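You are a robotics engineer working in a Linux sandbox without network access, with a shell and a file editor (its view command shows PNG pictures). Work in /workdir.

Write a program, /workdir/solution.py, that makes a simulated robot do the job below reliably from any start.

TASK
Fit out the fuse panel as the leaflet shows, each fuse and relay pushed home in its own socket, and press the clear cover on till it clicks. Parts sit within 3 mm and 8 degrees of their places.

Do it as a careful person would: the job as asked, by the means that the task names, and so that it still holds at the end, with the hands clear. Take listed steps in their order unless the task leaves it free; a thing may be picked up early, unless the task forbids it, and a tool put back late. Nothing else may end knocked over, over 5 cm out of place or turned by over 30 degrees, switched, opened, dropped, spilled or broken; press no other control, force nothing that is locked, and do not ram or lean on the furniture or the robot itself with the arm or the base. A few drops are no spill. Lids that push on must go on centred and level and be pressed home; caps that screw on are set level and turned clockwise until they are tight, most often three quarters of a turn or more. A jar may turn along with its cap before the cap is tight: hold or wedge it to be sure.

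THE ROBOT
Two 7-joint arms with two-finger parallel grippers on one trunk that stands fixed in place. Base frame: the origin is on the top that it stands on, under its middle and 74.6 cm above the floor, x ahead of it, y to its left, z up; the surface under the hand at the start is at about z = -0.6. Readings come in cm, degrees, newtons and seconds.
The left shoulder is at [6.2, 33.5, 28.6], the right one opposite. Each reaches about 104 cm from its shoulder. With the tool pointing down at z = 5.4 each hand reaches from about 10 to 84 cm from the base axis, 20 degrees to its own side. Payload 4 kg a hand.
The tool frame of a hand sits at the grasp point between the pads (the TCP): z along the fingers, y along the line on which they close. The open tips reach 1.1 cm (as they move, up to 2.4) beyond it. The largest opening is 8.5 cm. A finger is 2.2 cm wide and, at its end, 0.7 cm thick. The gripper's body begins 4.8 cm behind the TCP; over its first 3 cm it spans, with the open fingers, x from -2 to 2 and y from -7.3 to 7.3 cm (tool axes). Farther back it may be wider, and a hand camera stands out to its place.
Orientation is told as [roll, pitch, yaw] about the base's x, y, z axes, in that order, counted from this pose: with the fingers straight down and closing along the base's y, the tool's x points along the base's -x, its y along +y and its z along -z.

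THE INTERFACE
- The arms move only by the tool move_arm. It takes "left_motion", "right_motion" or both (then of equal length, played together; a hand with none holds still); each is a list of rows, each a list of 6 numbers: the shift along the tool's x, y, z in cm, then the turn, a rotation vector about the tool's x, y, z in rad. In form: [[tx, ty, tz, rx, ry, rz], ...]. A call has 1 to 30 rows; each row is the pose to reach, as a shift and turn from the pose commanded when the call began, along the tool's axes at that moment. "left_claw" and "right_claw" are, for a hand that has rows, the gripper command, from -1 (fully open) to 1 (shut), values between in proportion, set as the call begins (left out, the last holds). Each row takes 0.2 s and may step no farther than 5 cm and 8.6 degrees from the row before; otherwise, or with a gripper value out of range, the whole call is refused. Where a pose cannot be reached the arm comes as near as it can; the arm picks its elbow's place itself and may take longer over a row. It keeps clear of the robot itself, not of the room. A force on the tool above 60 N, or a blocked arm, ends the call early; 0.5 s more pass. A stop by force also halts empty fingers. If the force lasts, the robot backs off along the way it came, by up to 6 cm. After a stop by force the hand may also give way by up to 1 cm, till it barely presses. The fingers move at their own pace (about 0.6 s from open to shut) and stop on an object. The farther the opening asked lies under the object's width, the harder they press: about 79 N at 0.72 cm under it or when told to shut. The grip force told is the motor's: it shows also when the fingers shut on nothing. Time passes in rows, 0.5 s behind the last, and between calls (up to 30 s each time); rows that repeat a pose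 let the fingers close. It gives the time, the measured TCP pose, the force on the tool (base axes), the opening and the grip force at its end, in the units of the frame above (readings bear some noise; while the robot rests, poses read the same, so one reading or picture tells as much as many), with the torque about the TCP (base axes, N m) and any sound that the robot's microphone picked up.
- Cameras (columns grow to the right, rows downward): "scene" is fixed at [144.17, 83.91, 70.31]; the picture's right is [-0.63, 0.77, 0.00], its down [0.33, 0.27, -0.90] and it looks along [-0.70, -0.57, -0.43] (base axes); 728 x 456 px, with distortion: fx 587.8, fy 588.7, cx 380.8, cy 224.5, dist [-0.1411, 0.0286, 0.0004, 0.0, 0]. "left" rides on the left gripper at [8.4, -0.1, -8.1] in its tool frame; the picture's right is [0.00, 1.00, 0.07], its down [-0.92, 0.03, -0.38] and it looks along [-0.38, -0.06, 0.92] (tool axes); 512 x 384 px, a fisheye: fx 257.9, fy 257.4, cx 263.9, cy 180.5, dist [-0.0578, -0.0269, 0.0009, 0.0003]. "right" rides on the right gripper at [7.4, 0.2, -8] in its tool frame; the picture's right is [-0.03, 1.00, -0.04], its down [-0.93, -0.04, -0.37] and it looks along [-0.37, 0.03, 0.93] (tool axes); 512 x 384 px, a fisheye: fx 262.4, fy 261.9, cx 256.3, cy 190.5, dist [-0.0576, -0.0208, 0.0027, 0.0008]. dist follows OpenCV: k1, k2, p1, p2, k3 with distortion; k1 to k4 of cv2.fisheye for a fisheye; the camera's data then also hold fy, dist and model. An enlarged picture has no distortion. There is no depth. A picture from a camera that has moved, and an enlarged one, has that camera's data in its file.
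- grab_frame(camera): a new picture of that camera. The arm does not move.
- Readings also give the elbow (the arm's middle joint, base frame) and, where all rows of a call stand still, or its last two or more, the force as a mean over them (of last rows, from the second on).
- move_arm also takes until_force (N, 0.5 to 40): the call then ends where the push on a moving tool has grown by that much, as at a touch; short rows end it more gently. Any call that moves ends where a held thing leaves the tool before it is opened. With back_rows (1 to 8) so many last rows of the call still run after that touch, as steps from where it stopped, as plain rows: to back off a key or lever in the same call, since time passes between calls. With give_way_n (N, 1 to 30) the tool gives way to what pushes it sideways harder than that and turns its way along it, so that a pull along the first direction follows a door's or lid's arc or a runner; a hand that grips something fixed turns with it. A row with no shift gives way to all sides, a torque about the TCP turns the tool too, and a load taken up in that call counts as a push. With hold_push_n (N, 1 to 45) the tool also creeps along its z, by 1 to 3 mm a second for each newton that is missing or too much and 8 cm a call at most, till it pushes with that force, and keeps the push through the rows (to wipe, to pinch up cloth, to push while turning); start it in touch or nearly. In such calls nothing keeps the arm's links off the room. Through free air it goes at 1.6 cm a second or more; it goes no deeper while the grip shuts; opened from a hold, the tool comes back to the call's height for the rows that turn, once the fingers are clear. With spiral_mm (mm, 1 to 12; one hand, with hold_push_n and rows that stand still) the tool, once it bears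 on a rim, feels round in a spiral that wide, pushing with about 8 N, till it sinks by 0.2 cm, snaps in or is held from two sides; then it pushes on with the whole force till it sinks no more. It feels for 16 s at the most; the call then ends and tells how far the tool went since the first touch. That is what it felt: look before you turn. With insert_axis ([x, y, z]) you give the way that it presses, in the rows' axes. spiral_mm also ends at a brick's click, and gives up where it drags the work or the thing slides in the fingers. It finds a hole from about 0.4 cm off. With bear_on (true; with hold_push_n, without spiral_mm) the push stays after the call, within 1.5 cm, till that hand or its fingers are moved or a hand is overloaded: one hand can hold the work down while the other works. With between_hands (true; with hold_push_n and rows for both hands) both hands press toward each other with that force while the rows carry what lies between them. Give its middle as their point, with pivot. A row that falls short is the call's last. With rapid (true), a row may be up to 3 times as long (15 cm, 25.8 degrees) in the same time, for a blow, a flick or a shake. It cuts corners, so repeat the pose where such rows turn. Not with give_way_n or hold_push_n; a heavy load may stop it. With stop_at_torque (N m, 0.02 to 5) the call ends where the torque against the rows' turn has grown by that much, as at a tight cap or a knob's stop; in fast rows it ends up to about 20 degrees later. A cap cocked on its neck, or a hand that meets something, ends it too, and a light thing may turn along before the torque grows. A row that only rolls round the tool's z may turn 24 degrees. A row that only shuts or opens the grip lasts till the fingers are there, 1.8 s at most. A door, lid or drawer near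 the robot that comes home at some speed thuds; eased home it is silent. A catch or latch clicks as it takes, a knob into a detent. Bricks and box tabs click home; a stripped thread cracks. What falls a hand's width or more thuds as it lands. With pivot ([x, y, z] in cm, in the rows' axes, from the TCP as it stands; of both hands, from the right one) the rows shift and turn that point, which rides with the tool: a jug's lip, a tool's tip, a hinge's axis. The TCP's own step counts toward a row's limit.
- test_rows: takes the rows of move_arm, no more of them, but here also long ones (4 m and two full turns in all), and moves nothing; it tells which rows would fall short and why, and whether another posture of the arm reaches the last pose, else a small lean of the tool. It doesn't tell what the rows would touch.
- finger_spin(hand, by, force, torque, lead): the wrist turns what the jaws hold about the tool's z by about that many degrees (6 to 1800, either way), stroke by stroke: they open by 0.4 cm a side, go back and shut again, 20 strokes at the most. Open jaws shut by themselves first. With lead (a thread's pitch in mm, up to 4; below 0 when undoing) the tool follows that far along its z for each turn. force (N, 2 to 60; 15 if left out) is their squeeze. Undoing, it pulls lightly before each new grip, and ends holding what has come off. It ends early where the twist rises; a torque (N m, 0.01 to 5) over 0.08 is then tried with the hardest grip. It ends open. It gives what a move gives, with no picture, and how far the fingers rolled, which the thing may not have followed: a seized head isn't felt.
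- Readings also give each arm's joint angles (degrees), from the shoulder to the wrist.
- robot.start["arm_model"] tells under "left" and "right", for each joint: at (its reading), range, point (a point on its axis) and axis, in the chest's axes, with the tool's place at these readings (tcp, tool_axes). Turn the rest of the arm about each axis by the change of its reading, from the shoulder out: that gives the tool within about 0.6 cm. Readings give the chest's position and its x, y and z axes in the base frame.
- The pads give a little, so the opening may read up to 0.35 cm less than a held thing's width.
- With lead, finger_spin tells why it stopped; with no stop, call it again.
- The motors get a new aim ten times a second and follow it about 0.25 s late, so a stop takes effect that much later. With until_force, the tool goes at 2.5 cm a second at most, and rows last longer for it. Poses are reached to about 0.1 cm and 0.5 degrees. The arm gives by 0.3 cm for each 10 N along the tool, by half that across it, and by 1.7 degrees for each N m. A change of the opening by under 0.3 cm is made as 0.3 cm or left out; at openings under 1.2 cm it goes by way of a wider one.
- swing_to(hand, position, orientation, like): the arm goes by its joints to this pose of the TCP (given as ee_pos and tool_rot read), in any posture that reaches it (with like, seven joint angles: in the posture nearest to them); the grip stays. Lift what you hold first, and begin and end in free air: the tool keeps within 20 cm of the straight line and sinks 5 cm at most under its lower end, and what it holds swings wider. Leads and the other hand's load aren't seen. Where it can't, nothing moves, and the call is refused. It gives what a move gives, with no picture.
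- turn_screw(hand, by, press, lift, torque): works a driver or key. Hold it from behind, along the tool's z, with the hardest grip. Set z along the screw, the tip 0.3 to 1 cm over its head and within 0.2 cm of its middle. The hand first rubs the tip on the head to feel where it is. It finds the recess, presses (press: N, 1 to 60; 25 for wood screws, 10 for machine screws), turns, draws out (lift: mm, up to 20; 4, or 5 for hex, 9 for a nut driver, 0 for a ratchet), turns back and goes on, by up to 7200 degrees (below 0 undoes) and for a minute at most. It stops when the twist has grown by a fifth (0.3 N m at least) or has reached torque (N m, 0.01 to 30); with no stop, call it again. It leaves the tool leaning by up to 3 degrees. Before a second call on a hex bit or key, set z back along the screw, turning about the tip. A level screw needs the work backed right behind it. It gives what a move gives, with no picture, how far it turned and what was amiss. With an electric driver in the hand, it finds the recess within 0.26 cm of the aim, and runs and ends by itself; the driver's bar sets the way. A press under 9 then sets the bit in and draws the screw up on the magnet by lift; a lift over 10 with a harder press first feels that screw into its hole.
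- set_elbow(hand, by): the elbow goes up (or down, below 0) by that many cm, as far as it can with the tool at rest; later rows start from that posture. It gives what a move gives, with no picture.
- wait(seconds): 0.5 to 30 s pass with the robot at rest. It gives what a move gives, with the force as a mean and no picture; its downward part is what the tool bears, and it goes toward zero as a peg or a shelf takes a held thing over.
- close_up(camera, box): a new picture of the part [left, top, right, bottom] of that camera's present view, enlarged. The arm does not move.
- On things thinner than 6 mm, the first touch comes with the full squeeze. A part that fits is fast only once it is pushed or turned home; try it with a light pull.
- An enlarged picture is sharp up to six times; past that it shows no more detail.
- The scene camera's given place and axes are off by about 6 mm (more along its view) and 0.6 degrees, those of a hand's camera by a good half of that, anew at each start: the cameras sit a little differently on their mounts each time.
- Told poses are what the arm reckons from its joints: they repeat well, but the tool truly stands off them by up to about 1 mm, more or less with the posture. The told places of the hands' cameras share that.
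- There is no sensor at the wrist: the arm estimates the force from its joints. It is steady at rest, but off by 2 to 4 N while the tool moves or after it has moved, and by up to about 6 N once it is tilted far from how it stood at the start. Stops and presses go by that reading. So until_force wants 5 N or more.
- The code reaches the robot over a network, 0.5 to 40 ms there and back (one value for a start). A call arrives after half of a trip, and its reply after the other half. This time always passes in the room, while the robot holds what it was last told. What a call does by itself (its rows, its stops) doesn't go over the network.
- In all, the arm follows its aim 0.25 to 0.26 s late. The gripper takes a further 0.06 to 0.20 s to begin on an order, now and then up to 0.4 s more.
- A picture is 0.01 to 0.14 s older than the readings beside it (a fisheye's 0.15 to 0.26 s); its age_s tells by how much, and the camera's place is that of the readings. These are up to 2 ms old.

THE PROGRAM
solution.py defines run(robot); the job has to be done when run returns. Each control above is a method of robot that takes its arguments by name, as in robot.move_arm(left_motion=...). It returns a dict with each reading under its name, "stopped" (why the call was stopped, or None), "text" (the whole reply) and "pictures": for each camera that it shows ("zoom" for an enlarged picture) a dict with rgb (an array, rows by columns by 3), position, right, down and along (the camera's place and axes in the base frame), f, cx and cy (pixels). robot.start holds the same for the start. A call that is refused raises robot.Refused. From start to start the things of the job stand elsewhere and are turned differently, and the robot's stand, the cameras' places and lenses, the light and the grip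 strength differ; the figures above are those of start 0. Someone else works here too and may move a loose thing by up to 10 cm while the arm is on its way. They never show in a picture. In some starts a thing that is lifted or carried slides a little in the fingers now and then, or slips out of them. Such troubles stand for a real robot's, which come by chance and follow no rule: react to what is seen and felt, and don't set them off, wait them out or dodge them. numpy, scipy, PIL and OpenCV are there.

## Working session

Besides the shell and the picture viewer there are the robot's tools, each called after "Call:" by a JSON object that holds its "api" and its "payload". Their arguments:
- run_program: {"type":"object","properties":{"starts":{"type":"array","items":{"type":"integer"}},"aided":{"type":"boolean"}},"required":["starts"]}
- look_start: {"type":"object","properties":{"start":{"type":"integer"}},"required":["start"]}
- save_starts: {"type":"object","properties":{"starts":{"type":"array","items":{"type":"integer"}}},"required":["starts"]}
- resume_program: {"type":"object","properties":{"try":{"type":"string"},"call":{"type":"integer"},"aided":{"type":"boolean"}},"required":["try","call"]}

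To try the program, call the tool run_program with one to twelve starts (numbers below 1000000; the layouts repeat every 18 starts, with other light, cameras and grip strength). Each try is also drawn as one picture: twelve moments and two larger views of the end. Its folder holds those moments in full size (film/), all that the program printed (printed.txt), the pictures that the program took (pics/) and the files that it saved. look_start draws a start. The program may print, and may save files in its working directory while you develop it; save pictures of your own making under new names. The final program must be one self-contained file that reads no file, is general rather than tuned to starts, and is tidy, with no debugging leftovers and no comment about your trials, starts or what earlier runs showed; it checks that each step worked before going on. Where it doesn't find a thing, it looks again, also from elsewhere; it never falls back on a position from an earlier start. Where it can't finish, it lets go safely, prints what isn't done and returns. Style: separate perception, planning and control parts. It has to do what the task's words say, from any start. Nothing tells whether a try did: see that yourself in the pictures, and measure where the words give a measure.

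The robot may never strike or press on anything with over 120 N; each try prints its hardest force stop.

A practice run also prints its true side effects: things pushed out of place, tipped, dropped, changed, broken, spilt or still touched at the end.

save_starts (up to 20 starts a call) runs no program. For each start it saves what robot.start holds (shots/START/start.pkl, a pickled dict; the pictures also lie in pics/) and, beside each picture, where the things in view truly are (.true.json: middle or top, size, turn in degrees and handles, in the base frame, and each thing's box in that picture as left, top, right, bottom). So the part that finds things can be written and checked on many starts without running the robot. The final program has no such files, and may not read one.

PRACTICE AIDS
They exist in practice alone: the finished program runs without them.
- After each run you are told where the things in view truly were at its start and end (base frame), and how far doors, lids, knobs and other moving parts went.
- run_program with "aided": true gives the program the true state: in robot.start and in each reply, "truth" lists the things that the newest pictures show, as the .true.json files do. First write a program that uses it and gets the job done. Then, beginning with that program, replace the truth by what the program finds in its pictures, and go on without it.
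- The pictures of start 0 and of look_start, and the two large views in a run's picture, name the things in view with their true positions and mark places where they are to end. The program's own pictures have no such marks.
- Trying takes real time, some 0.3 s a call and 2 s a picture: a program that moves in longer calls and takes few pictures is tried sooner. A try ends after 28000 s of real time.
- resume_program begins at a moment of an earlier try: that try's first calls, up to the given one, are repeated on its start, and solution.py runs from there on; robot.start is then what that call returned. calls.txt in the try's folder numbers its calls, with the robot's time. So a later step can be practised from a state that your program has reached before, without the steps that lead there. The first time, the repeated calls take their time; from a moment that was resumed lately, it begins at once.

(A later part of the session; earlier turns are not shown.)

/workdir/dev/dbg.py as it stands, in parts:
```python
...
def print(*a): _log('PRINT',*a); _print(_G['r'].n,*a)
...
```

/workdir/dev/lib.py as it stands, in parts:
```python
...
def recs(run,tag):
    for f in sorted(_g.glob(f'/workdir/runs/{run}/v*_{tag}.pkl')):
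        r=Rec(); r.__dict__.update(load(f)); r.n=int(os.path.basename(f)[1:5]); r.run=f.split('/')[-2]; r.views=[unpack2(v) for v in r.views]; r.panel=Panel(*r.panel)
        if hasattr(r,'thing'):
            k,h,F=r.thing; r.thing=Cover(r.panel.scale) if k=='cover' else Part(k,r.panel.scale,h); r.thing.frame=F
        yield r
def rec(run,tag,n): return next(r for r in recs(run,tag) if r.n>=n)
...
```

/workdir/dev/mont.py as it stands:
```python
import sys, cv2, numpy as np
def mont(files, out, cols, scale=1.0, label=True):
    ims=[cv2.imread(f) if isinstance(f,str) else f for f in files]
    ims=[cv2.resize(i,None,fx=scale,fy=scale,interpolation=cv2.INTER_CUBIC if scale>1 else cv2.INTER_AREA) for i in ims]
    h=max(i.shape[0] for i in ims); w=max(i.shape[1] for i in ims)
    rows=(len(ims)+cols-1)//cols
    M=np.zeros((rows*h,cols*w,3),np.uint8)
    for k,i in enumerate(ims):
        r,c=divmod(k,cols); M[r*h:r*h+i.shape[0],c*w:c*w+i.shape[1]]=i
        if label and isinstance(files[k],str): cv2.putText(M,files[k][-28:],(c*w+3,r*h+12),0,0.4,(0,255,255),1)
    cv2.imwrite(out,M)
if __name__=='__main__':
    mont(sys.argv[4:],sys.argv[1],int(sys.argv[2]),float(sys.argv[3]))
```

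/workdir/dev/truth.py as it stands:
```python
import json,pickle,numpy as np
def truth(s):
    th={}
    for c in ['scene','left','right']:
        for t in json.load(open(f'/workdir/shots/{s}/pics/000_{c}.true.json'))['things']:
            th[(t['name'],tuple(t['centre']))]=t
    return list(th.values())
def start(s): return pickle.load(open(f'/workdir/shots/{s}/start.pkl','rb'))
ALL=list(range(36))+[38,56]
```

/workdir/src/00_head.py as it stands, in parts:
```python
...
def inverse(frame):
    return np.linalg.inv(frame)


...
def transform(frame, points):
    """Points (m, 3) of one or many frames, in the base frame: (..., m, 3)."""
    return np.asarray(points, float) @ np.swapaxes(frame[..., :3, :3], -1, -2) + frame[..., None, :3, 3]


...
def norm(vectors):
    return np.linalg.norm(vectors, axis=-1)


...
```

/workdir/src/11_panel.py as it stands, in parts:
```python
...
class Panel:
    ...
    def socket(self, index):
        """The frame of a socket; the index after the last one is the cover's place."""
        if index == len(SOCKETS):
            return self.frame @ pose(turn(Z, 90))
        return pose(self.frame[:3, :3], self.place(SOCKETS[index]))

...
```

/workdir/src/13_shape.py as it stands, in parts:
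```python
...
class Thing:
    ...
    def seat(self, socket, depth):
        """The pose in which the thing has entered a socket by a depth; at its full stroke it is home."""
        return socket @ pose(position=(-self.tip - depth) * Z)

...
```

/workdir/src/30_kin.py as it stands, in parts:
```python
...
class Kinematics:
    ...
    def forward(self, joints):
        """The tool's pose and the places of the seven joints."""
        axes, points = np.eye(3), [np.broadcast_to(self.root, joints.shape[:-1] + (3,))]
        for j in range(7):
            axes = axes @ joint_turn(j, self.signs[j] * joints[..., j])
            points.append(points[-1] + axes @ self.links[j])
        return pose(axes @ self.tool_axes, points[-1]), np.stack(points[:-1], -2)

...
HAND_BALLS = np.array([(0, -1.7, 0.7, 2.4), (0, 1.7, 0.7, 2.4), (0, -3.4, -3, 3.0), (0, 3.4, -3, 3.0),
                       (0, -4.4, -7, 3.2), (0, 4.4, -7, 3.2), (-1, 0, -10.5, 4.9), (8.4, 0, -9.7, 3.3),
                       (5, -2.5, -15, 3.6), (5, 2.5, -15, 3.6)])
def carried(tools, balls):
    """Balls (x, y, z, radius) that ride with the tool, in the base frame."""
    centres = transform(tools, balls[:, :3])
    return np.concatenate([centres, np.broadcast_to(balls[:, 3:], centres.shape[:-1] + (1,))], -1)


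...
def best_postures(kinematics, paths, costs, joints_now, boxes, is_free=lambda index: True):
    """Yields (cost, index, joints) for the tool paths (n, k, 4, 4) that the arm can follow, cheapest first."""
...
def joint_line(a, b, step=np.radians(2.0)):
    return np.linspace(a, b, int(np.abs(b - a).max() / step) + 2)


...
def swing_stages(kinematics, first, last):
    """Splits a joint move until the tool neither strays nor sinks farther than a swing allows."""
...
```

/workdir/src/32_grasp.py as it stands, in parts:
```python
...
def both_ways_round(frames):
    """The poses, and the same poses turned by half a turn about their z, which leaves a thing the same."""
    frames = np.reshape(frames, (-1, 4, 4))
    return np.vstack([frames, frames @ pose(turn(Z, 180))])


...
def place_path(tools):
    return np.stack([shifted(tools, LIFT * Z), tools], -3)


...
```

View /tmp/m.png

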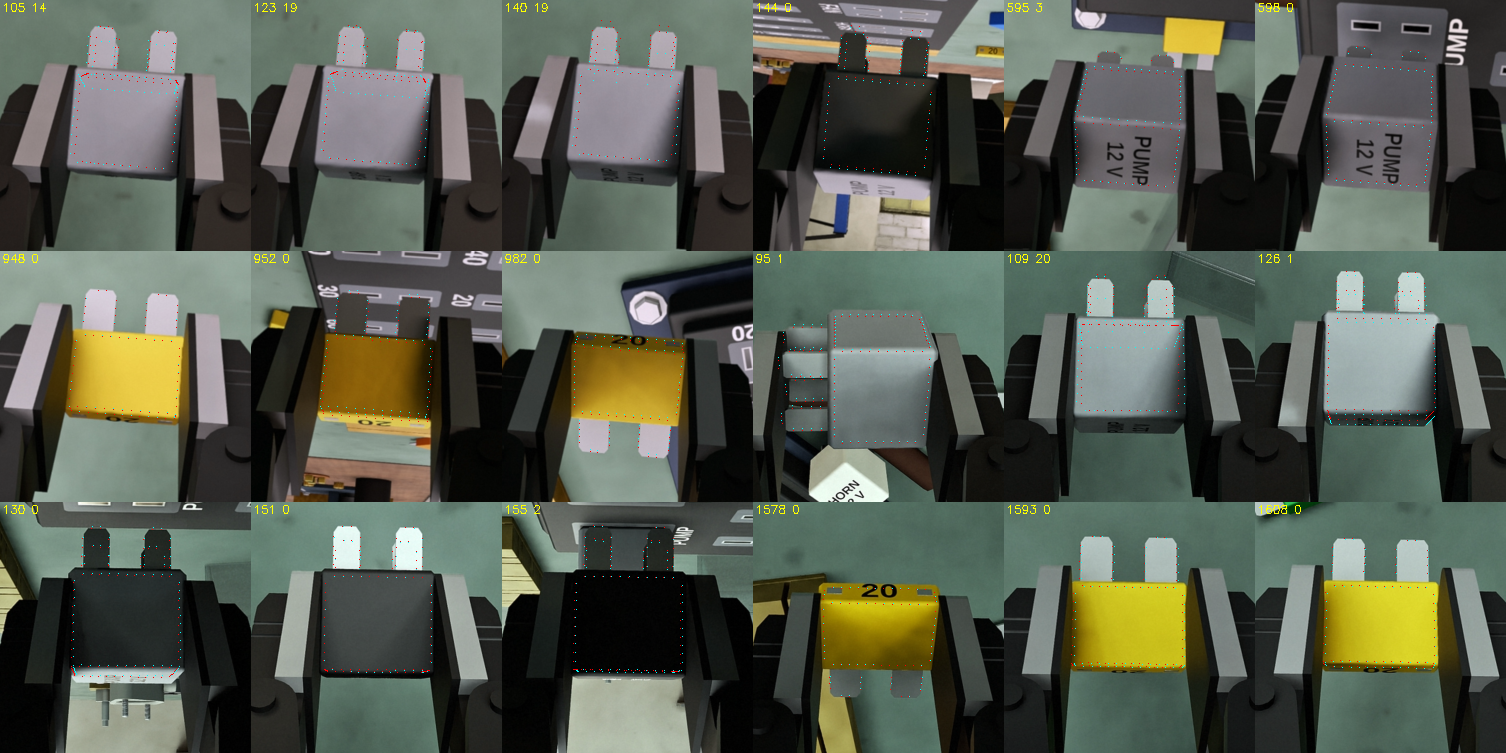

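```bash
cd /workdir/dev; cat > t28.py <<'E'
from lib import *
for run in ('014_start0','014_start1'):
  o=[]; prev=None; A=[]
  for r in recs(run,'hand'):
    c=transform(r.ref,[[0,0,-r.thing.stroke/2]])[0]; t=min(r.truth,key=lambda t:norm(c-t['centre'])); loc=transform(inverse(r.tool),[t['centre']])[0]
    d=(t['centre']-c)@r.tool[:3,:3]; dt=t['tilt']-np.degrees(np.arccos(np.clip(r.ref[2,2],-1,1)))
    first=prev is None or r.n-prev[0]>9
    if first: A.append([*d,dt])
    if first and (norm(d)>.27 or abs(dt)>3): o.append(f'{r.n} {r.thing.kind} lift {d.round(2)} {dt:.0f}')
    if not first and norm(loc-prev[1])>.25: o.append(f'{r.n} {r.thing.kind} carry {(loc-prev[1]).round(2)} {dt:.0f}')
    prev=(r.n,loc)
  print(run,len(A),np.median(A,0),np.median(abs(A-np.median(A,0)),0),*o,sep='\n  ')
k=Kinematics(start(1),'left'); p=rec('014_start1','hand',1).panel
for n,q,i in ((766,[54,64,1,61,-132,-86,49],14),(1044,[0,59,1,74,116,-67,-52],8),(1479,[36,50,3,101,-89,-46,36],7)):
    r=rec('014_start1','hand',n); q=np.radians(q); grip=inverse(r.F)@r.tool; T=both_ways_round(r.thing.seat(p.socket(i),.5))
    _,j,J=next(best_postures(k,place_path(T@grip),np.zeros(2),q,[])); print(r.n,np.degrees(q),'->',np.degrees(J[0]).round())
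    st=swing_stages(k,q,J[0])
    for a,b in zip([q]+st,st):
        F,pts=k.forward(joint_line(a,b)); P=F[:,:3,3]; B=carried(F,HAND_BALLS); low=(B[...,2]-B[...,3]).min(1)
        print('   ',np.degrees(b).round(),P[-1].round(1),'stray',norm(P-np.linspace(P[0],P[-1],len(P))).max().round(1),'z',P[[0,-1],2].round(1),P[:,2].min().round(1),'low',low[[0,-1]].round(1),low.min().round(1))
E
python t28.py; sed -n '766,768p' ../runs/014_start1/calls.txt | cut -c1-300
```

```text
014_start0
  80
  [-0.016 -0.028  0.073  0.05 ]
  [0.047 0.034 0.057 0.15 ]
  1429 horn lift [-0.19 -0.06  0.07] -15
  3027 50 A lift [-0.22  1.3   8.94] -1
  3046 50 A lift [-1.87 -5.95 11.88] 16
  3049 50 A carry [  5.61   5.93 -11.52] -0
  3161 60 A lift [-0.06  0.05  9.02] 0
  3174 60 A lift [-8.27 -3.04  4.41] 90
  3187 60 A lift [-8.34 -2.91  4.43] 90
  3200 60 A lift [-8.19 -2.95  4.42] 90
  3213 60 A lift [-8.26 -2.85  4.43] 90
  3226 60 A lift [-8.3  -2.88  4.39] 90
  3239 60 A lift [-8.38 -2.83  4.43] 90
  3252 60 A lift [-8.26 -2.93  4.41] 90
  3265 60 A lift [-8.25 -2.94  4.43] 90
  3278 60 A lift [-8.26 -2.91  4.5 ] 90
  3291 60 A lift [-8.2  -2.93  4.46] 90
  3304 60 A lift [-8.2  -2.96  4.4 ] 90
  3317 60 A lift [-8.17 -2.99  4.41] 90
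  3330 60 A lift [-8.23 -2.93  4.36] 90
  3344 60 A lift [1.99 2.99 9.2 ] 90
  3358 60 A lift [-6.44 -0.01  6.36] -0
  3362 60 A carry [ 6.02 -0.04 -2.6 ] -0
014_start1
  71
  [ 0.025  0.006 -0.221 -0.   ]
  [0.034 0.024 0.038 0.1  ]
  621 fan lift [-0.03 -0.06 -0.27] 0
  864 horn lift [ 0.08  0.01 -0.29] 0
  878 horn lift [ 0.05 -0.04 -0.26] 0
  1270 30 A lift [-0.    0.05 -0.28] -0
  1319 30 A lift [ 0.01 -0.05 -0.27] -0
  1494 40 A lift [ 0.    0.01 -0.32] 0
  1536 40 A lift [ 0.09 -0.02 -0.26] -0
  1578 40 A lift [-0.01  0.05 -0.29] -0
  1592 40 A lift [ 0.02  0.03 -0.27] 0
  1634 40 A lift [-0.05  0.06 -0.27] 0
  1662 40 A lift [ 0.02 -0.03 -0.27] -0
  1730 50 A lift [ 0.02  0.01 -0.36] -0
  1809 60 A lift [ 0.07 -0.   -0.28] 0
766 [  54.   64.    1.   61. -132.  -86.   49.] -> [-12.  53.  -0.  65. -16.  94. -25.]
    [ 21.  58.   0.  63. -74.   4.  12.] [88.3 -0.6 17.9] stray 9.7 z [11.2 17.9] 11.2 low [ 8.4 13.8] 8.2
    [-12.  53.  -0.  65. -16.  94. -25.] [52.8 33.6 14.2] stray 8.9 z [17.9 14.2] 11.4 low [13.8 11.3] 7.7
1045 [  0.  59.   1.  74. 116. -67. -52.] -> [ 32.  27.   0. 120.  62.  39.  56.]
    [ 32.  27.   0. 120.  62.  39.  56.] [50.4 25.5 14.4] stray 15.0 z [11.  14.4] 11.0 low [ 8.2 11.4] 8.2
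1480 [ 36.  50.   3. 101. -89. -46.  36.] -> [ -5.  50.   0.  71. -20.  90. -30.]
    [ 16.  50.   2.  86. -54.  22.   3.] [70.9  6.7  7.8] stray 5.4 z [10.4  7.8] 7.5 low [7.6 3.9] 3.7
    [ -5.  50.   0.  71. -20.  90. -30.] [51.3 26.3 14.7] stray 4.4 z [ 7.8 14.7] 7.8 low [ 3.9 11.7] 3.9
766 1465.3 s close_up
767 1466.5 s wait
768 1467.4 s swing_to
```

```bash
cd /workdir && wc -l src/*.py dev/*.py | tail -60 && cat src/00_head.py src/10_view.py
```

```text
   111 src/00_head.py
    69 src/10_view.py
   186 src/11_panel.py
    67 src/12_colour.py
   294 src/13_shape.py
   106 src/14_find.py
    75 src/15_bench.py
   227 src/30_kin.py
    46 src/31_views.py
   154 src/32_grasp.py
   113 src/40_arm.py
   203 src/41_workplace.py
   250 src/42_skills.py
    27 src/50_job.py
    27 dev/base.py
    53 dev/c1.py
    33 dev/dbg.py
    13 dev/e1.py
    24 dev/e2.py
    24 dev/e3.py
    22 dev/e4.py
    27 dev/e5.py
    20 dev/e6.py
    77 dev/kin0.py
    42 dev/lib.py
    13 dev/mont.py
     3 dev/mp.py
    21 dev/rec.py
    71 dev/t1.py
    23 dev/t10.py
    19 dev/t11.py
    36 dev/t12.py
    25 dev/t13.py
     5 dev/t14.py
    10 dev/t15.py
     3 dev/t16.py
    12 dev/t17.py
    33 dev/t18.py
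    13 dev/t19.py
    23 dev/t2.py
    20 dev/t20.py
     6 dev/t21.py
    11 dev/t22.py
    22 dev/t23.py
    21 dev/t24.py
    24 dev/t25.py
    17 dev/t26.py
    12 dev/t27.py
    20 dev/t28.py
    34 dev/t3.py
    13 dev/t4.py
    15 dev/t5.py
     4 dev/t6.py
    11 dev/t7.py
     6 dev/t8.py
    20 dev/t9.py
     9 dev/truth.py
  2865 total
"""Fit out the fuse panel: the relays, the fuses by rising rating, then the clear cover.

Lengths are in cm, forces in N, angles in radians unless a name says degrees.
A pose is a 4 x 4 matrix in the robot's base frame.
"""
import collections
import functools
import itertools

import cv2
import numpy as np
from scipy import ndimage
from scipy.optimize import least_squares, linear_sum_assignment
from scipy.sparse import csr_matrix
from scipy.sparse.csgraph import dijkstra
from scipy.spatial.transform import Rotation

X, Y, Z = np.eye(3)
TOOL_DOWN = np.diag([-1.0, 1.0, -1.0])


class Trouble(Exception):
    """A step did not work out; the message says what was seen or felt."""


# ======================================================================================
# Geometry
# ======================================================================================

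def pose(axes=np.eye(3), position=(0.0, 0.0, 0.0)):
    axes, position = np.asarray(axes, float), np.asarray(position, float)
    out = np.zeros(np.broadcast_shapes(axes.shape[:-2], position.shape[:-1]) + (4, 4))
    out[..., :3, :3], out[..., :3, 3], out[..., 3, 3] = axes, position, 1.0
    return out


def inverse(frame):
    return np.linalg.inv(frame)


def shifted(frame, shift):
    """The pose moved by a shift given in base axes."""
    return pose(frame[..., :3, :3], frame[..., :3, 3] + shift)


def transform(frame, points):
    """Points (m, 3) of one or many frames, in the base frame: (..., m, 3)."""
    return np.asarray(points, float) @ np.swapaxes(frame[..., :3, :3], -1, -2) + frame[..., None, :3, 3]


def rotation(vectors):
    vectors = np.array(vectors, float)
    return Rotation.from_rotvec(vectors.reshape(-1, 3)).as_matrix().reshape(vectors.shape[:-1] + (3, 3))


def turn(axis, degrees):
    return rotation(np.multiply.outer(np.radians(degrees), axis))


def rotation_vector(axes):
    return Rotation.from_matrix(axes).as_rotvec()


def difference(a, b):
    """Distance and angle in degrees between two poses."""
    angle = np.linalg.norm(rotation_vector(a[:3, :3].T @ b[:3, :3]))
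    return np.linalg.norm(a[:3, 3] - b[:3, 3]), np.degrees(angle)


def norm(vectors):
    return np.linalg.norm(vectors, axis=-1)


def unit(vectors):
    return vectors / np.maximum(norm(vectors), 1e-9)[..., None]


def grid(*values):
    """All combinations of the values, one to a row."""
    return np.stack(np.meshgrid(*values, indexing="ij"), -1).reshape(-1, len(values)).astype(float)


def sheet(frame, xs, ys, z=0.0):
    """Points of a plane of the frame, laid out as a picture: rows by ys, columns by xs."""
    return transform(frame, grid(ys, xs, [z])[:, [1, 0, 2]]).reshape(len(ys), len(xs), 3)


class Box:
    """A box about a frame's origin, grown all round by a radius."""

    def __init__(self, frame, half, radius=0.0):
        self.frame, self.half, self.radius = frame, np.asarray(half, float), radius

    @classmethod
    def between(cls, frame, low, high, radius=0.0):
        low, high = np.asarray(low, float), np.asarray(high, float)
        return cls(frame @ pose(position=(low + high) / 2), np.abs(high - low) / 2, radius)

    @classmethod
    def rod(cls, a, b, radius):
        a, b = np.asarray(a, float), np.asarray(b, float)
        axes = np.linalg.svd((b - a)[:, None])[0]
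        return cls(pose(axes, (a + b) / 2), [norm(b - a) / 2, 0, 0], radius)

    def distance(self, points):
        over = np.abs((points - self.frame[:3, 3]) @ self.frame[:3, :3]) - self.half
        return norm(np.maximum(over, 0)) + np.minimum(over.max(-1), 0) - self.radius

    def surface(self, spacing):
        points = grid(*[np.linspace(-h, h, int(np.ceil(2 * h / spacing)) + 1) for h in self.half])
        return transform(self.frame, points[(np.abs(points) > self.half - 1e-6).any(1)])
# ======================================================================================
# Perception: pictures
# ======================================================================================

class Camera:
    """What calibration finds out about a camera: the correction to its told pose, and its colours."""

    def __init__(self):
        self.mount = np.eye(4)
        self.palette = None


class View:
    """A picture with the data of its camera."""

    def __init__(self, picture, camera=None):
        self.rgb = np.ascontiguousarray(picture["rgb"], np.uint8)
        axes = np.array([picture["right"], picture["down"], picture["along"]], float).T
        self.told = pose(Rotation.from_matrix(axes).as_matrix(), picture["position"])
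        self.camera = camera or Camera()
        self.focal = np.array([picture["f"], picture.get("fy", picture["f"])], float)
        self.centre = np.array([picture["cx"], picture["cy"]], float) - 0.5
        self.fisheye = picture.get("model") == "fisheye"
        self.distortion = picture.get("dist")
        self.size = np.array(self.rgb.shape[1::-1])

    @property
    def frame(self):
        return self.told @ self.camera.mount

    @property
    def position(self):
        return self.frame[:3, 3]

    def project(self, points, frame=None):
        frame = self.frame if frame is None else frame
        local = (points - frame[:3, 3]) @ frame[:3, :3]
        flat = local[..., :2] / np.maximum(local[..., 2:], 1e-3)
        if self.distortion is not None:
            radius = np.maximum(norm(flat)[..., None], 1e-9)
            bent = np.arctan(radius) if self.fisheye else radius
            square = np.minimum(bent, 1.3) ** 2
            terms = self.distortion if self.fisheye else self.distortion[:2]
            flat = flat * bent / radius * (1 + sum(k * square ** (i + 1) for i, k in enumerate(terms)))
        return flat * self.focal + self.centre

    def rays(self, pixels):
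        """Directions of pixels of an enlarged picture, which has no distortion."""
        flat = (np.asarray(pixels, float) - self.centre) / self.focal
        return unit(np.concatenate([flat, np.ones_like(flat[..., :1])], -1)) @ self.frame[:3, :3].T

    def on_level(self, pixels, height):
        rays = self.rays(pixels)
        return self.position + rays * (height - self.position[2]) / np.minimum(rays[..., 2:], -1e-3)

    def shows(self, pixels, border=1):
        return ((pixels >= border) & (pixels <= self.size - 1 - border)).all(-1)

    def sample(self, image, points):
        """Values of an image of this view at points in the room, and which of them it shows."""
        pixels = self.project(points)
        flat = np.clip(pixels, -9, 9999).reshape(-1, 2).astype(np.float32)
        table = np.resize(flat, (len(flat) // 1024 + 1, 1024, 2))
        values = cv2.remap(image, table, None, cv2.INTER_LINEAR, borderMode=cv2.BORDER_REPLICATE)
        values = values.reshape((-1,) + image.shape[2:])[:len(flat)]
        return values.reshape(pixels.shape[:-1] + image.shape[2:]), self.shows(pixels)

    def grey(self):
        return self.rgb.astype(np.float32).mean(2)
```

```bash
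cd /workdir && cat src/30_kin.py src/31_views.py src/32_grasp.py
```

```text
# ======================================================================================
# Planning: the arms' kinematics and bulk
# ======================================================================================

def tool_pose(reading, side):
    axes = Rotation.from_euler("xyz", reading[f"{side}_tool_rot"], degrees=True).as_matrix() @ TOOL_DOWN
    return pose(axes, reading[f"{side}_ee_pos"])


def joint_turn(joint, angles):
    """With the arm straight up, its joints turn about z and y alternately."""
    cos, sin = np.cos(angles), np.sin(angles)
    a, b, axis = (2, 0, 1) if joint % 2 else (0, 1, 2)
    out = np.zeros(np.shape(angles) + (3, 3))
    out[..., a, a], out[..., a, b], out[..., b, a], out[..., b, b], out[..., axis, axis] = cos, -sin, sin, cos, 1
    return out


class Kinematics:
    SWIVELS = np.radians([0, -15, 15, -30, 30, -50, 50, -70, 70])

    def __init__(self, start, side):
        model = start["arm_model"][side]
        chest = pose(np.array(start["chest axes"]).T, start["chest position"])
        tool = tool_pose(start, side)
        points = np.vstack([transform(chest, model["point"]), tool[:3, 3]])
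        self.limits = np.radians(model["range"])
        self.root, self.shoulder = points[0], np.r_[points[0, :2], points[1, 2]]
        self.signs, self.links = np.ones(7), np.zeros((7, 3))
        axes = np.eye(3)
        for j, (axis, angle) in enumerate(zip(model["axis"], np.radians(model["at"]))):
            self.signs[j] = np.sign(chest[:3, :3] @ axis @ axes[:, 1 if j % 2 else 2])
            axes = axes @ joint_turn(j, self.signs[j] * angle)
            self.links[j] = (points[j + 1] - points[j]) @ axes
        self.tool_axes = axes.T @ tool[:3, :3]
        self.upper, self.fore, self.hand = self.links[1:, 2].reshape(3, 2).sum(1)

    def forward(self, joints):
        """The tool's pose and the places of the seven joints."""
        axes, points = np.eye(3), [np.broadcast_to(self.root, joints.shape[:-1] + (3,))]
        for j in range(7):
            axes = axes @ joint_turn(j, self.signs[j] * joints[..., j])
            points.append(points[-1] + axes @ self.links[j])
        return pose(axes @ self.tool_axes, points[-1]), np.stack(points[:-1], -2)

    def _to_wrist(self, wrist, swivel, flip):
        """The first four joints of an arm without side offsets, its elbow swivelled from the top."""
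        reach = wrist - self.shoulder
        length, along = norm(reach), unit(reach)
        up = unit(Z - along * along[..., 2:])
        out = up * np.cos(swivel)[:, None] + np.cross(along, up) * np.sin(swivel)[:, None]
        lift = np.arccos(np.clip((self.upper ** 2 + length ** 2 - self.fore ** 2) / (2 * self.upper * length), -1, 1))
        upper = along * np.cos(lift)[..., None] + out * np.sin(lift)[..., None]
        first = np.arctan2(flip * upper[..., 1], flip * upper[..., 0])
        second = flip * np.arccos(np.clip(upper[..., 2], -1, 1))
        fore = np.einsum("...i,...ij->...j", unit(reach - self.upper * upper), joint_turn(0, first) @ joint_turn(1, second))
        return [first, second, np.arctan2(fore[..., 1], fore[..., 0]), np.arccos(np.clip(fore[..., 2], -1, 1))]

    def postures(self, tools):
        """For each tool pose, the joints of all ways to stand (..., 36, 7), and the strain of each."""
        swivel, flip = grid(self.SWIVELS, [1, -1]).T
        wrist = (tools[..., :3, 3] - self.hand * tools[..., :3, 2])[..., None, :] + np.zeros((len(flip), 3))
        aim = wrist
        for _ in range(2):
            angles = self._to_wrist(aim, swivel, flip)
            axes, reached = np.eye(3), self.root
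            for j, angle in enumerate(angles):
                axes = axes @ joint_turn(j, angle)
                reached = reached + axes @ self.links[j]
            aim = aim + wrist - reached - axes @ self.links[4]
        rest = np.swapaxes(axes, -1, -2) @ (tools[..., None, :3, :3] @ self.tool_axes.T)
        joints = self.signs * np.concatenate([np.stack(angles + [
            np.arctan2(way * rest[..., 1, 2], way * rest[..., 0, 2]),
            way * np.arccos(np.clip(rest[..., 2, 2], -1, 1)),
            np.arctan2(way * rest[..., 2, 1], -way * rest[..., 2, 0])], -1) for way in (1, -1)], -2)
        spare = np.degrees(np.minimum(joints - self.limits[:, 0], self.limits[:, 1] - joints))
        spare[..., 3] = np.minimum(spare[..., 3], np.degrees(joints[..., 3]) - 10)
        strain = (np.maximum(22 - spare, 0) ** 2).sum(-1) / 40 + 3 * np.tile(swivel, 2) ** 2
        strain = strain + (np.maximum(12 - np.degrees(np.abs(joints[..., [1, 5]])), 0) ** 2).sum(-1) / 40
        return joints, np.where(spare.min(-1) > 4, strain, np.inf)


def fingertip(opening):
    """How far the fingertips reach beyond the TCP."""
    return np.sqrt(5.7 ** 2 - (opening / 2 - 0.55) ** 2) - 3.28


@functools.cache
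def gripper_skin(opening):
    """Points on the gripper in the tool's frame, each with the gap that it should keep: (n, 4)."""
    y, tip = opening / 2, fingertip(opening)
    finger = [((-1.1, y, tip - 3.8), (1.1, y + 0.68, tip), 0.4, 0.06),
              ((-0.75, y + 0.68, tip - 3.8), (0.75, y + 1.35, tip - 0.55), 0.5, 0.1),
              ((-1.4, y, tip - 5.3), (1.4, y + 3.1, tip - 3.85), 0.9, 0.3),
              ((-1.95, 1.0, -9.0), (1.95, 6.3 + 0.24 * y, tip - 6.0), 1.6, 0.3)]
    body = [((-5.2, -1.7, -12.2), (-3.0, 1.7, -8.3), 1.2, 0.6),
            ((6.6, -1.9, -11.8), (10.2, 1.9, -7.6), 1.3, 0.7),
            ((3.0, -1.5, -12.5), (6.6, 1.5, -10.0), 2.0, 0.7),
            ((3.0, -4.5, -16.5), (7.8, 4.5, -14.0), 2.0, 0.9)]
    skin = [(0, 0, z, 4.8) for z in (-10.5, -13.0)]
    for boxes, mirrors in ((finger, (1, -1)), (body, (1,))):
        for (low, high, spacing, gap), mirror in itertools.product(boxes, mirrors):
            skin += [(px, mirror * py, pz, gap) for px, py, pz in Box.between(np.eye(4), low, high).surface(spacing)]
    return np.array(skin)


HAND_BALLS = np.array([(0, -1.7, 0.7, 2.4), (0, 1.7, 0.7, 2.4), (0, -3.4, -3, 3.0), (0, 3.4, -3, 3.0),
                       (0, -4.4, -7, 3.2), (0, 4.4, -7, 3.2), (-1, 0, -10.5, 4.9), (8.4, 0, -9.7, 3.3),
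                       (5, -2.5, -15, 3.6), (5, 2.5, -15, 3.6)])


def carried(tools, balls):
    """Balls (x, y, z, radius) that ride with the tool, in the base frame."""
    centres = transform(tools, balls[:, :3])
    return np.concatenate([centres, np.broadcast_to(balls[:, 3:], centres.shape[:-1] + (1,))], -1)


def arm_rods(kinematics, joints):
    """Both ends and the radius of the upper arm, the forearm and the wrist, and the tool's pose."""
    tool, points = kinematics.forward(joints)
    shoulder, elbow, wrist = (points[..., j, :] for j in (1, 3, 5))
    flange = tool[..., :3, 3] - 16 * tool[..., :3, 2]
    return [(0.6 * shoulder + 0.4 * elbow, elbow, 6.0), (elbow, wrist, 5.4), (wrist, flange, 4.8)], tool


def arm_balls(kinematics, joints, hand_balls=HAND_BALLS[:0]):
    rods, tool = arm_rods(kinematics, joints)
    balls = [np.concatenate([a + (b - a) * t, np.full(a.shape[:-1] + (1,), radius)], -1)
             for (a, b, radius), count in zip(rods, (5, 7, 5)) for t in np.linspace(0, 1, count)]
    return np.concatenate([np.stack(balls, -2), carried(tool, hand_balls)], -2)


def gaps(boxes, balls, enough=4.0):
    """The gap between each ball and the nearest box, as far as it is less than enough."""
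    centres, radii = balls[..., :3], balls[..., 3]
    out = np.full(radii.shape, float(enough))
    if out.size:
        flat = centres.reshape(-1, 3)
        middle = (flat.min(0) + flat.max(0)) / 2
        spread = (norm(centres - middle) + radii).max() + enough
        for box in boxes:
            if box.distance(middle) < spread:
                out = np.minimum(out, box.distance(centres) - radii)
    return out


def travel_time(a, b):
    change = np.abs(a - b)
    return 2.4 * change.max(-1) + 0.3 * change.sum(-1)


def best_postures(kinematics, paths, costs, joints_now, boxes, is_free=lambda index: True):
    """Yields (cost, index, joints) for the tool paths (n, k, 4, 4) that the arm can follow, cheapest first."""
    if not len(paths):
        return
    joints, strain = kinematics.postures(paths)
    totals = np.asarray(costs, float)[:, None] + strain.max(1)
    if joints_now is not None:
        totals += 0.4 * travel_time(joints[:, 0], joints_now)
    totals[np.abs(np.diff(joints, axis=1)).max((1, 3), initial=0) > np.radians(50)] = np.inf
    checked = np.zeros(len(paths), bool)
    while np.isfinite(totals.min()):
        index, way = np.unravel_index(totals.argmin(), totals.shape)
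        if checked[index]:
            yield totals[index, way], index, joints[index, :, way]
            totals[index] = np.inf
        elif is_free(index):
            ways = np.flatnonzero(np.isfinite(totals[index]))
            gap = gaps(boxes, arm_balls(kinematics, joints[index][:, ways])).min((0, 2))
            totals[index, ways] += np.where(gap > 1.2, 4 - gap, np.inf)
            checked[index] = True
        else:
            totals[index] = np.inf


def joint_line(a, b, step=np.radians(2.0)):
    return np.linspace(a, b, int(np.abs(b - a).max() / step) + 2)


def plan_route(kinematics, first, last, boxes, hand_balls):
    """Postures that lead from first to last by free, straight joint moves, or None."""
    ends = arm_balls(kinematics, np.array([first, last]), hand_balls)
    end_gaps = gaps(boxes, ends)

    def is_free(a, b):
        balls = arm_balls(kinematics, joint_line(a, b), hand_balls)
        from_ends = norm(balls[:, None, :, :3] - ends[..., :3])
        wanted = np.minimum((end_gaps - 0.5 + 0.1 * from_ends).min(1), 3.0)
        return (gaps(boxes, balls) >= wanted).all()

    if is_free(first, last):
        return [last]
    random = np.random.default_rng(0)
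    for scatter in (0.2, 0.45, 0.8):
        nodes = first + np.clip(random.uniform(-0.3, 1.3, (300, 1)), 0, 1) * (last - first)
        raised = np.sign(nodes[:, 1:2]) * [0, -0.8, 0, 0, 0, 0, 0] + [0, 0, 0, -0.5, 0, 0, 0]
        nodes += (random.normal(size=nodes.shape) + raised) * scatter * random.uniform(0.3, 1.5, (300, 1))
        nodes = np.clip(nodes, kinematics.limits[:, 0] + 0.2, kinematics.limits[:, 1] - 0.2)
        nodes = np.vstack([first, last, nodes[gaps(boxes, arm_balls(kinematics, nodes, hand_balls)).min(1) > 3.5][:40]])
        times, passed = travel_time(nodes[:, None], nodes) + 1.0, set()
        times[0, 1] = times[1, 0] = 0
        for _ in range(120):
            total, previous = dijkstra(times, indices=1, return_predecessors=True)
            if not np.isfinite(total[0]):
                break
            route = [0]
            while route[-1] != 1:
                route.append(previous[route[-1]])
            for a, b in zip(route, route[1:]):
                if (a, b) not in passed and not is_free(nodes[a], nodes[b]):
                    times[a, b] = times[b, a] = 0
                    break
                passed.add((a, b))
            else:
                return list(nodes[route[1:]])
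    return None


def swing_stages(kinematics, first, last):
    """Splits a joint move until the tool neither strays nor sinks farther than a swing allows."""
    line = joint_line(first, last)
    places = kinematics.forward(line)[0][:, :3, 3]
    stray = norm(places - np.linspace(places[0], places[-1], len(line))).max()
    if stray < 16 and places[:, 2].min() > min(places[0, 2], places[-1, 2]) - 3.5:
        return [last]
    middle = (first + last) / 2
    return swing_stages(kinematics, first, middle) + swing_stages(kinematics, middle, last)
# ======================================================================================
# Planning: where to look from
# ======================================================================================

SIGHT_AXES = turn(Y, -10)       # its z is the middle of what the hand camera sees past the fingers


def leaning(leans_deg, count=8):
    """Directions that lean from straight up by these angles, all round."""
    lean, azimuth = np.radians(grid(leans_deg, np.arange(count) * 360 / count)).T
    directions = np.c_[np.sin(lean) * np.cos(azimuth), np.sin(lean) * np.sin(azimuth), np.cos(lean)]
    return np.unique(directions.round(6) + 0.0, axis=0)


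def view_poses(camera_place, target, wanted_side, distances, leans_deg=(0, 12, 24, 36, 46)):
    """Tool poses that put the target before the camera, and what each costs for its wrong side or distance."""
    sides = np.vstack([wanted_side, leaning(leans_deg)])
    side_index, roll, distance = grid(range(len(sides)), range(0, 360, 45), distances).T
    sides = sides[side_index.astype(int)]
    across = unit(np.cross(Y, -sides))
    axes = np.stack([across, np.cross(-sides, across), -sides], -1) @ turn(Z, roll) @ SIGHT_AXES.T
    tools = pose(axes, target + sides * distance[:, None] - axes @ camera_place)
    off_side = np.degrees(np.arccos(np.clip(sides @ wanted_side, -1, 1)))
    return tools, 0.25 * off_side + 0.3 * np.abs(distance - distances[0])


def in_sight(eyes, targets, boxes, spare=1.0):
    """Whether the lines from the eyes to the targets pass the boxes."""
    points = eyes + np.multiply.outer(np.linspace(0.05, 0.9, 14), targets - eyes)
    return gaps(boxes, np.concatenate([points, 0 * points[..., :1]], -1), spare + 1).min(0) > spare


def survey_poses(camera_place, panel):
    """Tool poses that look down on the bench round the panel, from before the leaflet."""
    spots = transform(panel.frame, grid(range(-36, 37, 12), (-16, -2, 12), [-3]))
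    tools = np.vstack([view_poses(camera_place, spot, Z, [45], (18, 32))[0][::3] for spot in spots])
    eyes = transform(inverse(panel.frame) @ tools, [camera_place])[:, 0]
    return tools[eyes[:, 1] < 22]


def covered(tools, camera_place, cells):
    """Which cells of the bench the wide views from each tool pose show well."""
    rays = cells - transform(tools, [camera_place])
    local = rays @ (tools[..., :3, :3] @ SIGHT_AXES)
    inside = (np.abs(local[..., :2]) < local[..., 2:] * [0.4, 0.72]).all(-1)
    return inside & (norm(rays) < 62) & (unit(rays)[..., 2] < -0.7)
# ======================================================================================
# Planning: how to take a thing and where to put it
# ======================================================================================

Transfer = collections.namedtuple("Transfer", "cost arm thing skew grip width opening joints targets")
LIFT = 9.0
RELEASE_GAP = 0.4


def both_ways_round(frames):
    """The poses, and the same poses turned by half a turn about their z, which leaves a thing the same."""
    frames = np.reshape(frames, (-1, 4, 4))
    return np.vstack([frames, frames @ pose(turn(Z, 180))])


def backed_off(tools, distance):
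    return tools @ pose(position=-distance * Z)


def pick_path(tools):
    """Arriving, looking, gripping and lifted: (..., 4, 4, 4)."""
    hover = backed_off(tools, 7.0)
    return np.stack([shifted(hover, 4 * Z), hover, tools, shifted(tools, LIFT * Z)], -3)


def place_path(tools):
    return np.stack([shifted(tools, LIFT * Z), tools], -3)


def grip_ways(thing, frame, inserting):
    """The ways to close the fingers on two sides of a thing: tool poses in its frame, widths and costs.

    For inserting, the fingers have to point more or less along the pins.
    """
    spans = [(X, 2 * thing.half[0], 0.0, 0.0), (Y, 2 * thing.half[1], 0.0, 6.0 * (thing.kind == "cover"))]
    if thing.kind != "cover":
        spans.append((Z, thing.half[2] - thing.tip, -thing.stroke / 2, 8.0))
    ways, widths, costs = [], [], []
    for (axis, width, middle, cost), way in itertools.product(spans, (1, -1)):
        for along in turn(axis, np.arange(0, 360, 5)) @ np.roll(axis, 1):
            axes = np.stack([np.cross(way * axis, along), way * axis, along], -1)
            ways.append(pose(axes, middle * Z - fingertip(width) * along))
            widths.append(width)
            costs.append(cost)
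    ways, widths = np.array(ways), np.array(widths)
    camera_up, slant, pointing_up = (frame @ ways)[:, 2, :3].T
    tilt, lean = np.degrees(np.arccos(np.clip([-pointing_up, -ways[:, 2, 2]], -1, 1)))
    costs = costs + 0.04 * tilt + (np.maximum(tilt - 50, 0) / 7) ** 2 + inserting * 0.17 * lean
    good = (tilt < 67) & (np.abs(slant) < 0.5) & (camera_up > -0.6) & (lean < (47 if inserting else 181))
    return ways[good], widths[good], costs[good]


def grips_along(thing, way):
    """Shifts one way of gripping over the thing's sides: the tool poses that hold well, and their costs."""
    if abs(way[2, 1]) > 0.5:
        touches = np.array([(x, y + t, 0) for x, y in thing.pins for t in spread(-thing.pin_half, thing.pin_half, 0.1)])
        area = 0.06
    else:
        touches = grid(*[[0] if abs(closing) > 0.5 else spread(-h, h, 0.1) for h, closing in zip(thing.half, way[:3, 1])])
        area = 0.01
    across, along = (touches @ way[:3, [0, 2]]).T
    shifts = grid(np.arange(-1.8, 1.81, 0.2), [0], np.arange(along.min() + 0.3, min(along.max(), along.min() + 3.2) + 0.4, 0.07))
    held = (np.abs(across - shifts[:, :1]) < 1.1) & (along < shifts[:, 2:])
    good = held.sum(1) * area > 0.28
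    held, shifts = held[good], shifts[good]
    off_middle = norm(held @ touches * [1, 1, 0.4]) / held.sum(1)
    return way @ pose(position=shifts), 2 / (held.sum(1) * area) + 1.5 * off_middle + 0.1 * np.abs(shifts[:, 0])


def clearance(tools, openings, boxes, depth=np.inf):
    """How much room the gripper has at each pose, or its part within a depth from the fingertips."""
    skin = np.vstack([gripper_skin(round(opening, 1)) for opening in openings])
    skin = skin[skin[:, 2] > skin[:, 2].max() - depth]
    return gaps(boxes, carried(tools, skin), 1.0).min(-1)


def is_clear(path, openings, boxes):
    """Whether the gripper passes along a path of poses that have the same orientation."""
    shares = np.array([0, 0.15, 0.5, 0.85, 1])[:, None, None, None]
    return clearance(path[:-1] + shares * np.diff(path, axis=0), openings, boxes).min() > 0


def roomy_grips(grips, costs, frame, path_of, openings, boxes):
    """Those of the grips for which there is room at a pose of the thing, best first, with new costs."""
    room = clearance(frame @ grips, openings, boxes, 1.5)
    grips, costs = grips[room > 0], (costs + 2.5 * np.maximum(0.3 - room, 0))[room > 0]
    order = costs.argsort()
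    for rank in (0, 1, 2, 4, 8, 16, 32, 64, 128):
        if rank < len(order) and is_clear(path_of(frame @ grips[order[rank]]), openings, boxes):
            return grips[order[rank:]], costs[order[rank:]]
    return grips[:0], costs[:0]


def plan_transfer(arm, thing, targets, boxes, inserting, skew_deg=0.0):
    """The best way for an arm to take a thing and bring it into one of the target poses, or None.

    With a skew the fingers come askew by that angle, and turn the thing as they close.
    """
    skew = inverse(thing.frame) @ pose(turn(Z, skew_deg) @ thing.frame[:3, :3], thing.centre)
    frame = thing.frame @ skew
    ways, widths, way_costs = grip_ways(thing, frame, inserting)
    at_pick, at_both, plans = {}, {}, []

    def can_pick(k):
        for spare in (2.6,) if skew_deg else (1.3, 0.6):
            grips, costs = roomy_grips(*grips_along(thing, ways[k]), frame, pick_path, [widths[k], widths[k] + spare], boxes)
            if len(grips):
                at_pick[k] = grips, costs + 2.0 * (spare < 1), widths[k] + spare
                return True
        return False

    def can_place(k, target):
        at_both[k, target] = roomy_grips(*at_pick[k][:2], targets[target], place_path, [widths[k], widths[k] + RELEASE_GAP], boxes)
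        return len(at_both[k, target][0]) > 0

    picks = best_postures(arm.kinematics, pick_path(frame @ ways), way_costs, arm.joints, boxes, can_pick)
    for pick_cost, k, joints in itertools.islice(picks, 25):
        places = best_postures(arm.kinematics, place_path(targets @ ways[k]), np.zeros(len(targets)), joints[-1], boxes,
                               functools.partial(can_place, k))
        for place_cost, target, _ in itertools.islice(places, 1):
            grips, costs = at_both[k, target]
            plans.append(Transfer(pick_cost + place_cost + costs[0], arm, thing, skew, grips[0], widths[k], at_pick[k][2],
                                  joints[0], targets))
        if len(plans) == 3:
            break
    return min(plans, key=lambda plan: plan.cost, default=None)


def plan_placing(arm, grip, width, targets, boxes):
    """The best of the target poses for a thing that is in the hand, with the posture above it, or None."""
    paths = place_path(targets @ grip)
    places = best_postures(arm.kinematics, paths, np.zeros(len(paths)), arm.joints, boxes,
                           lambda k: is_clear(shifted(paths[k], 0.4 * Z), [width], boxes))
    return next(((targets[k], joints[0]) for _, k, joints in places), None)


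def handy_poses(thing, carrier, fitter, panel, clutter):
    """Free places on the bench where one arm can lay a thing down so that another can take it for inserting."""
    spots = panel.place(grid(range(-45, 46, 4), range(-30, 31, 4), [-PANEL_HEIGHT]))
    spots = spots[gaps(clutter, np.c_[spots, np.full(len(spots), thing.radius + 2.0)]) > 0]
    reaches = np.array([norm((spots - arm.kinematics.shoulder)[:, :2]) for arm in (carrier, fitter)])
    spot_costs = 0.08 * norm(spots - thing.centre) + 0.05 * norm(spots - panel.centre)
    spot_costs += 0.5 * np.maximum(np.abs(reaches - [[50], [60]]) - 18, 0).sum(0)
    frames, tools, costs = [], [], []
    for rest in thing.rests:
        ways, _, way_costs = grip_ways(thing, rest, True)
        for k in spot_costs.argsort()[:24]:
            frames += list(pose(turn(Z, np.arange(0, 360, 30)), spots[k]) @ rest)
            tools += list(shifted(frames[-12:] @ ways[way_costs.argmin()], 0.5 * Z))
            costs += [spot_costs[k]] * 12
    paths = pick_path(np.reshape(tools, (-1, 4, 4)))
    handy = best_postures(fitter.kinematics, paths[:, ::2], costs, None, clutter,
                          lambda k: gaps(clutter, carried(paths[k], HAND_BALLS)).min() > 0.5)
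    return both_ways_round([frames[k] for _, k, _ in itertools.islice(handy, 14)])
```

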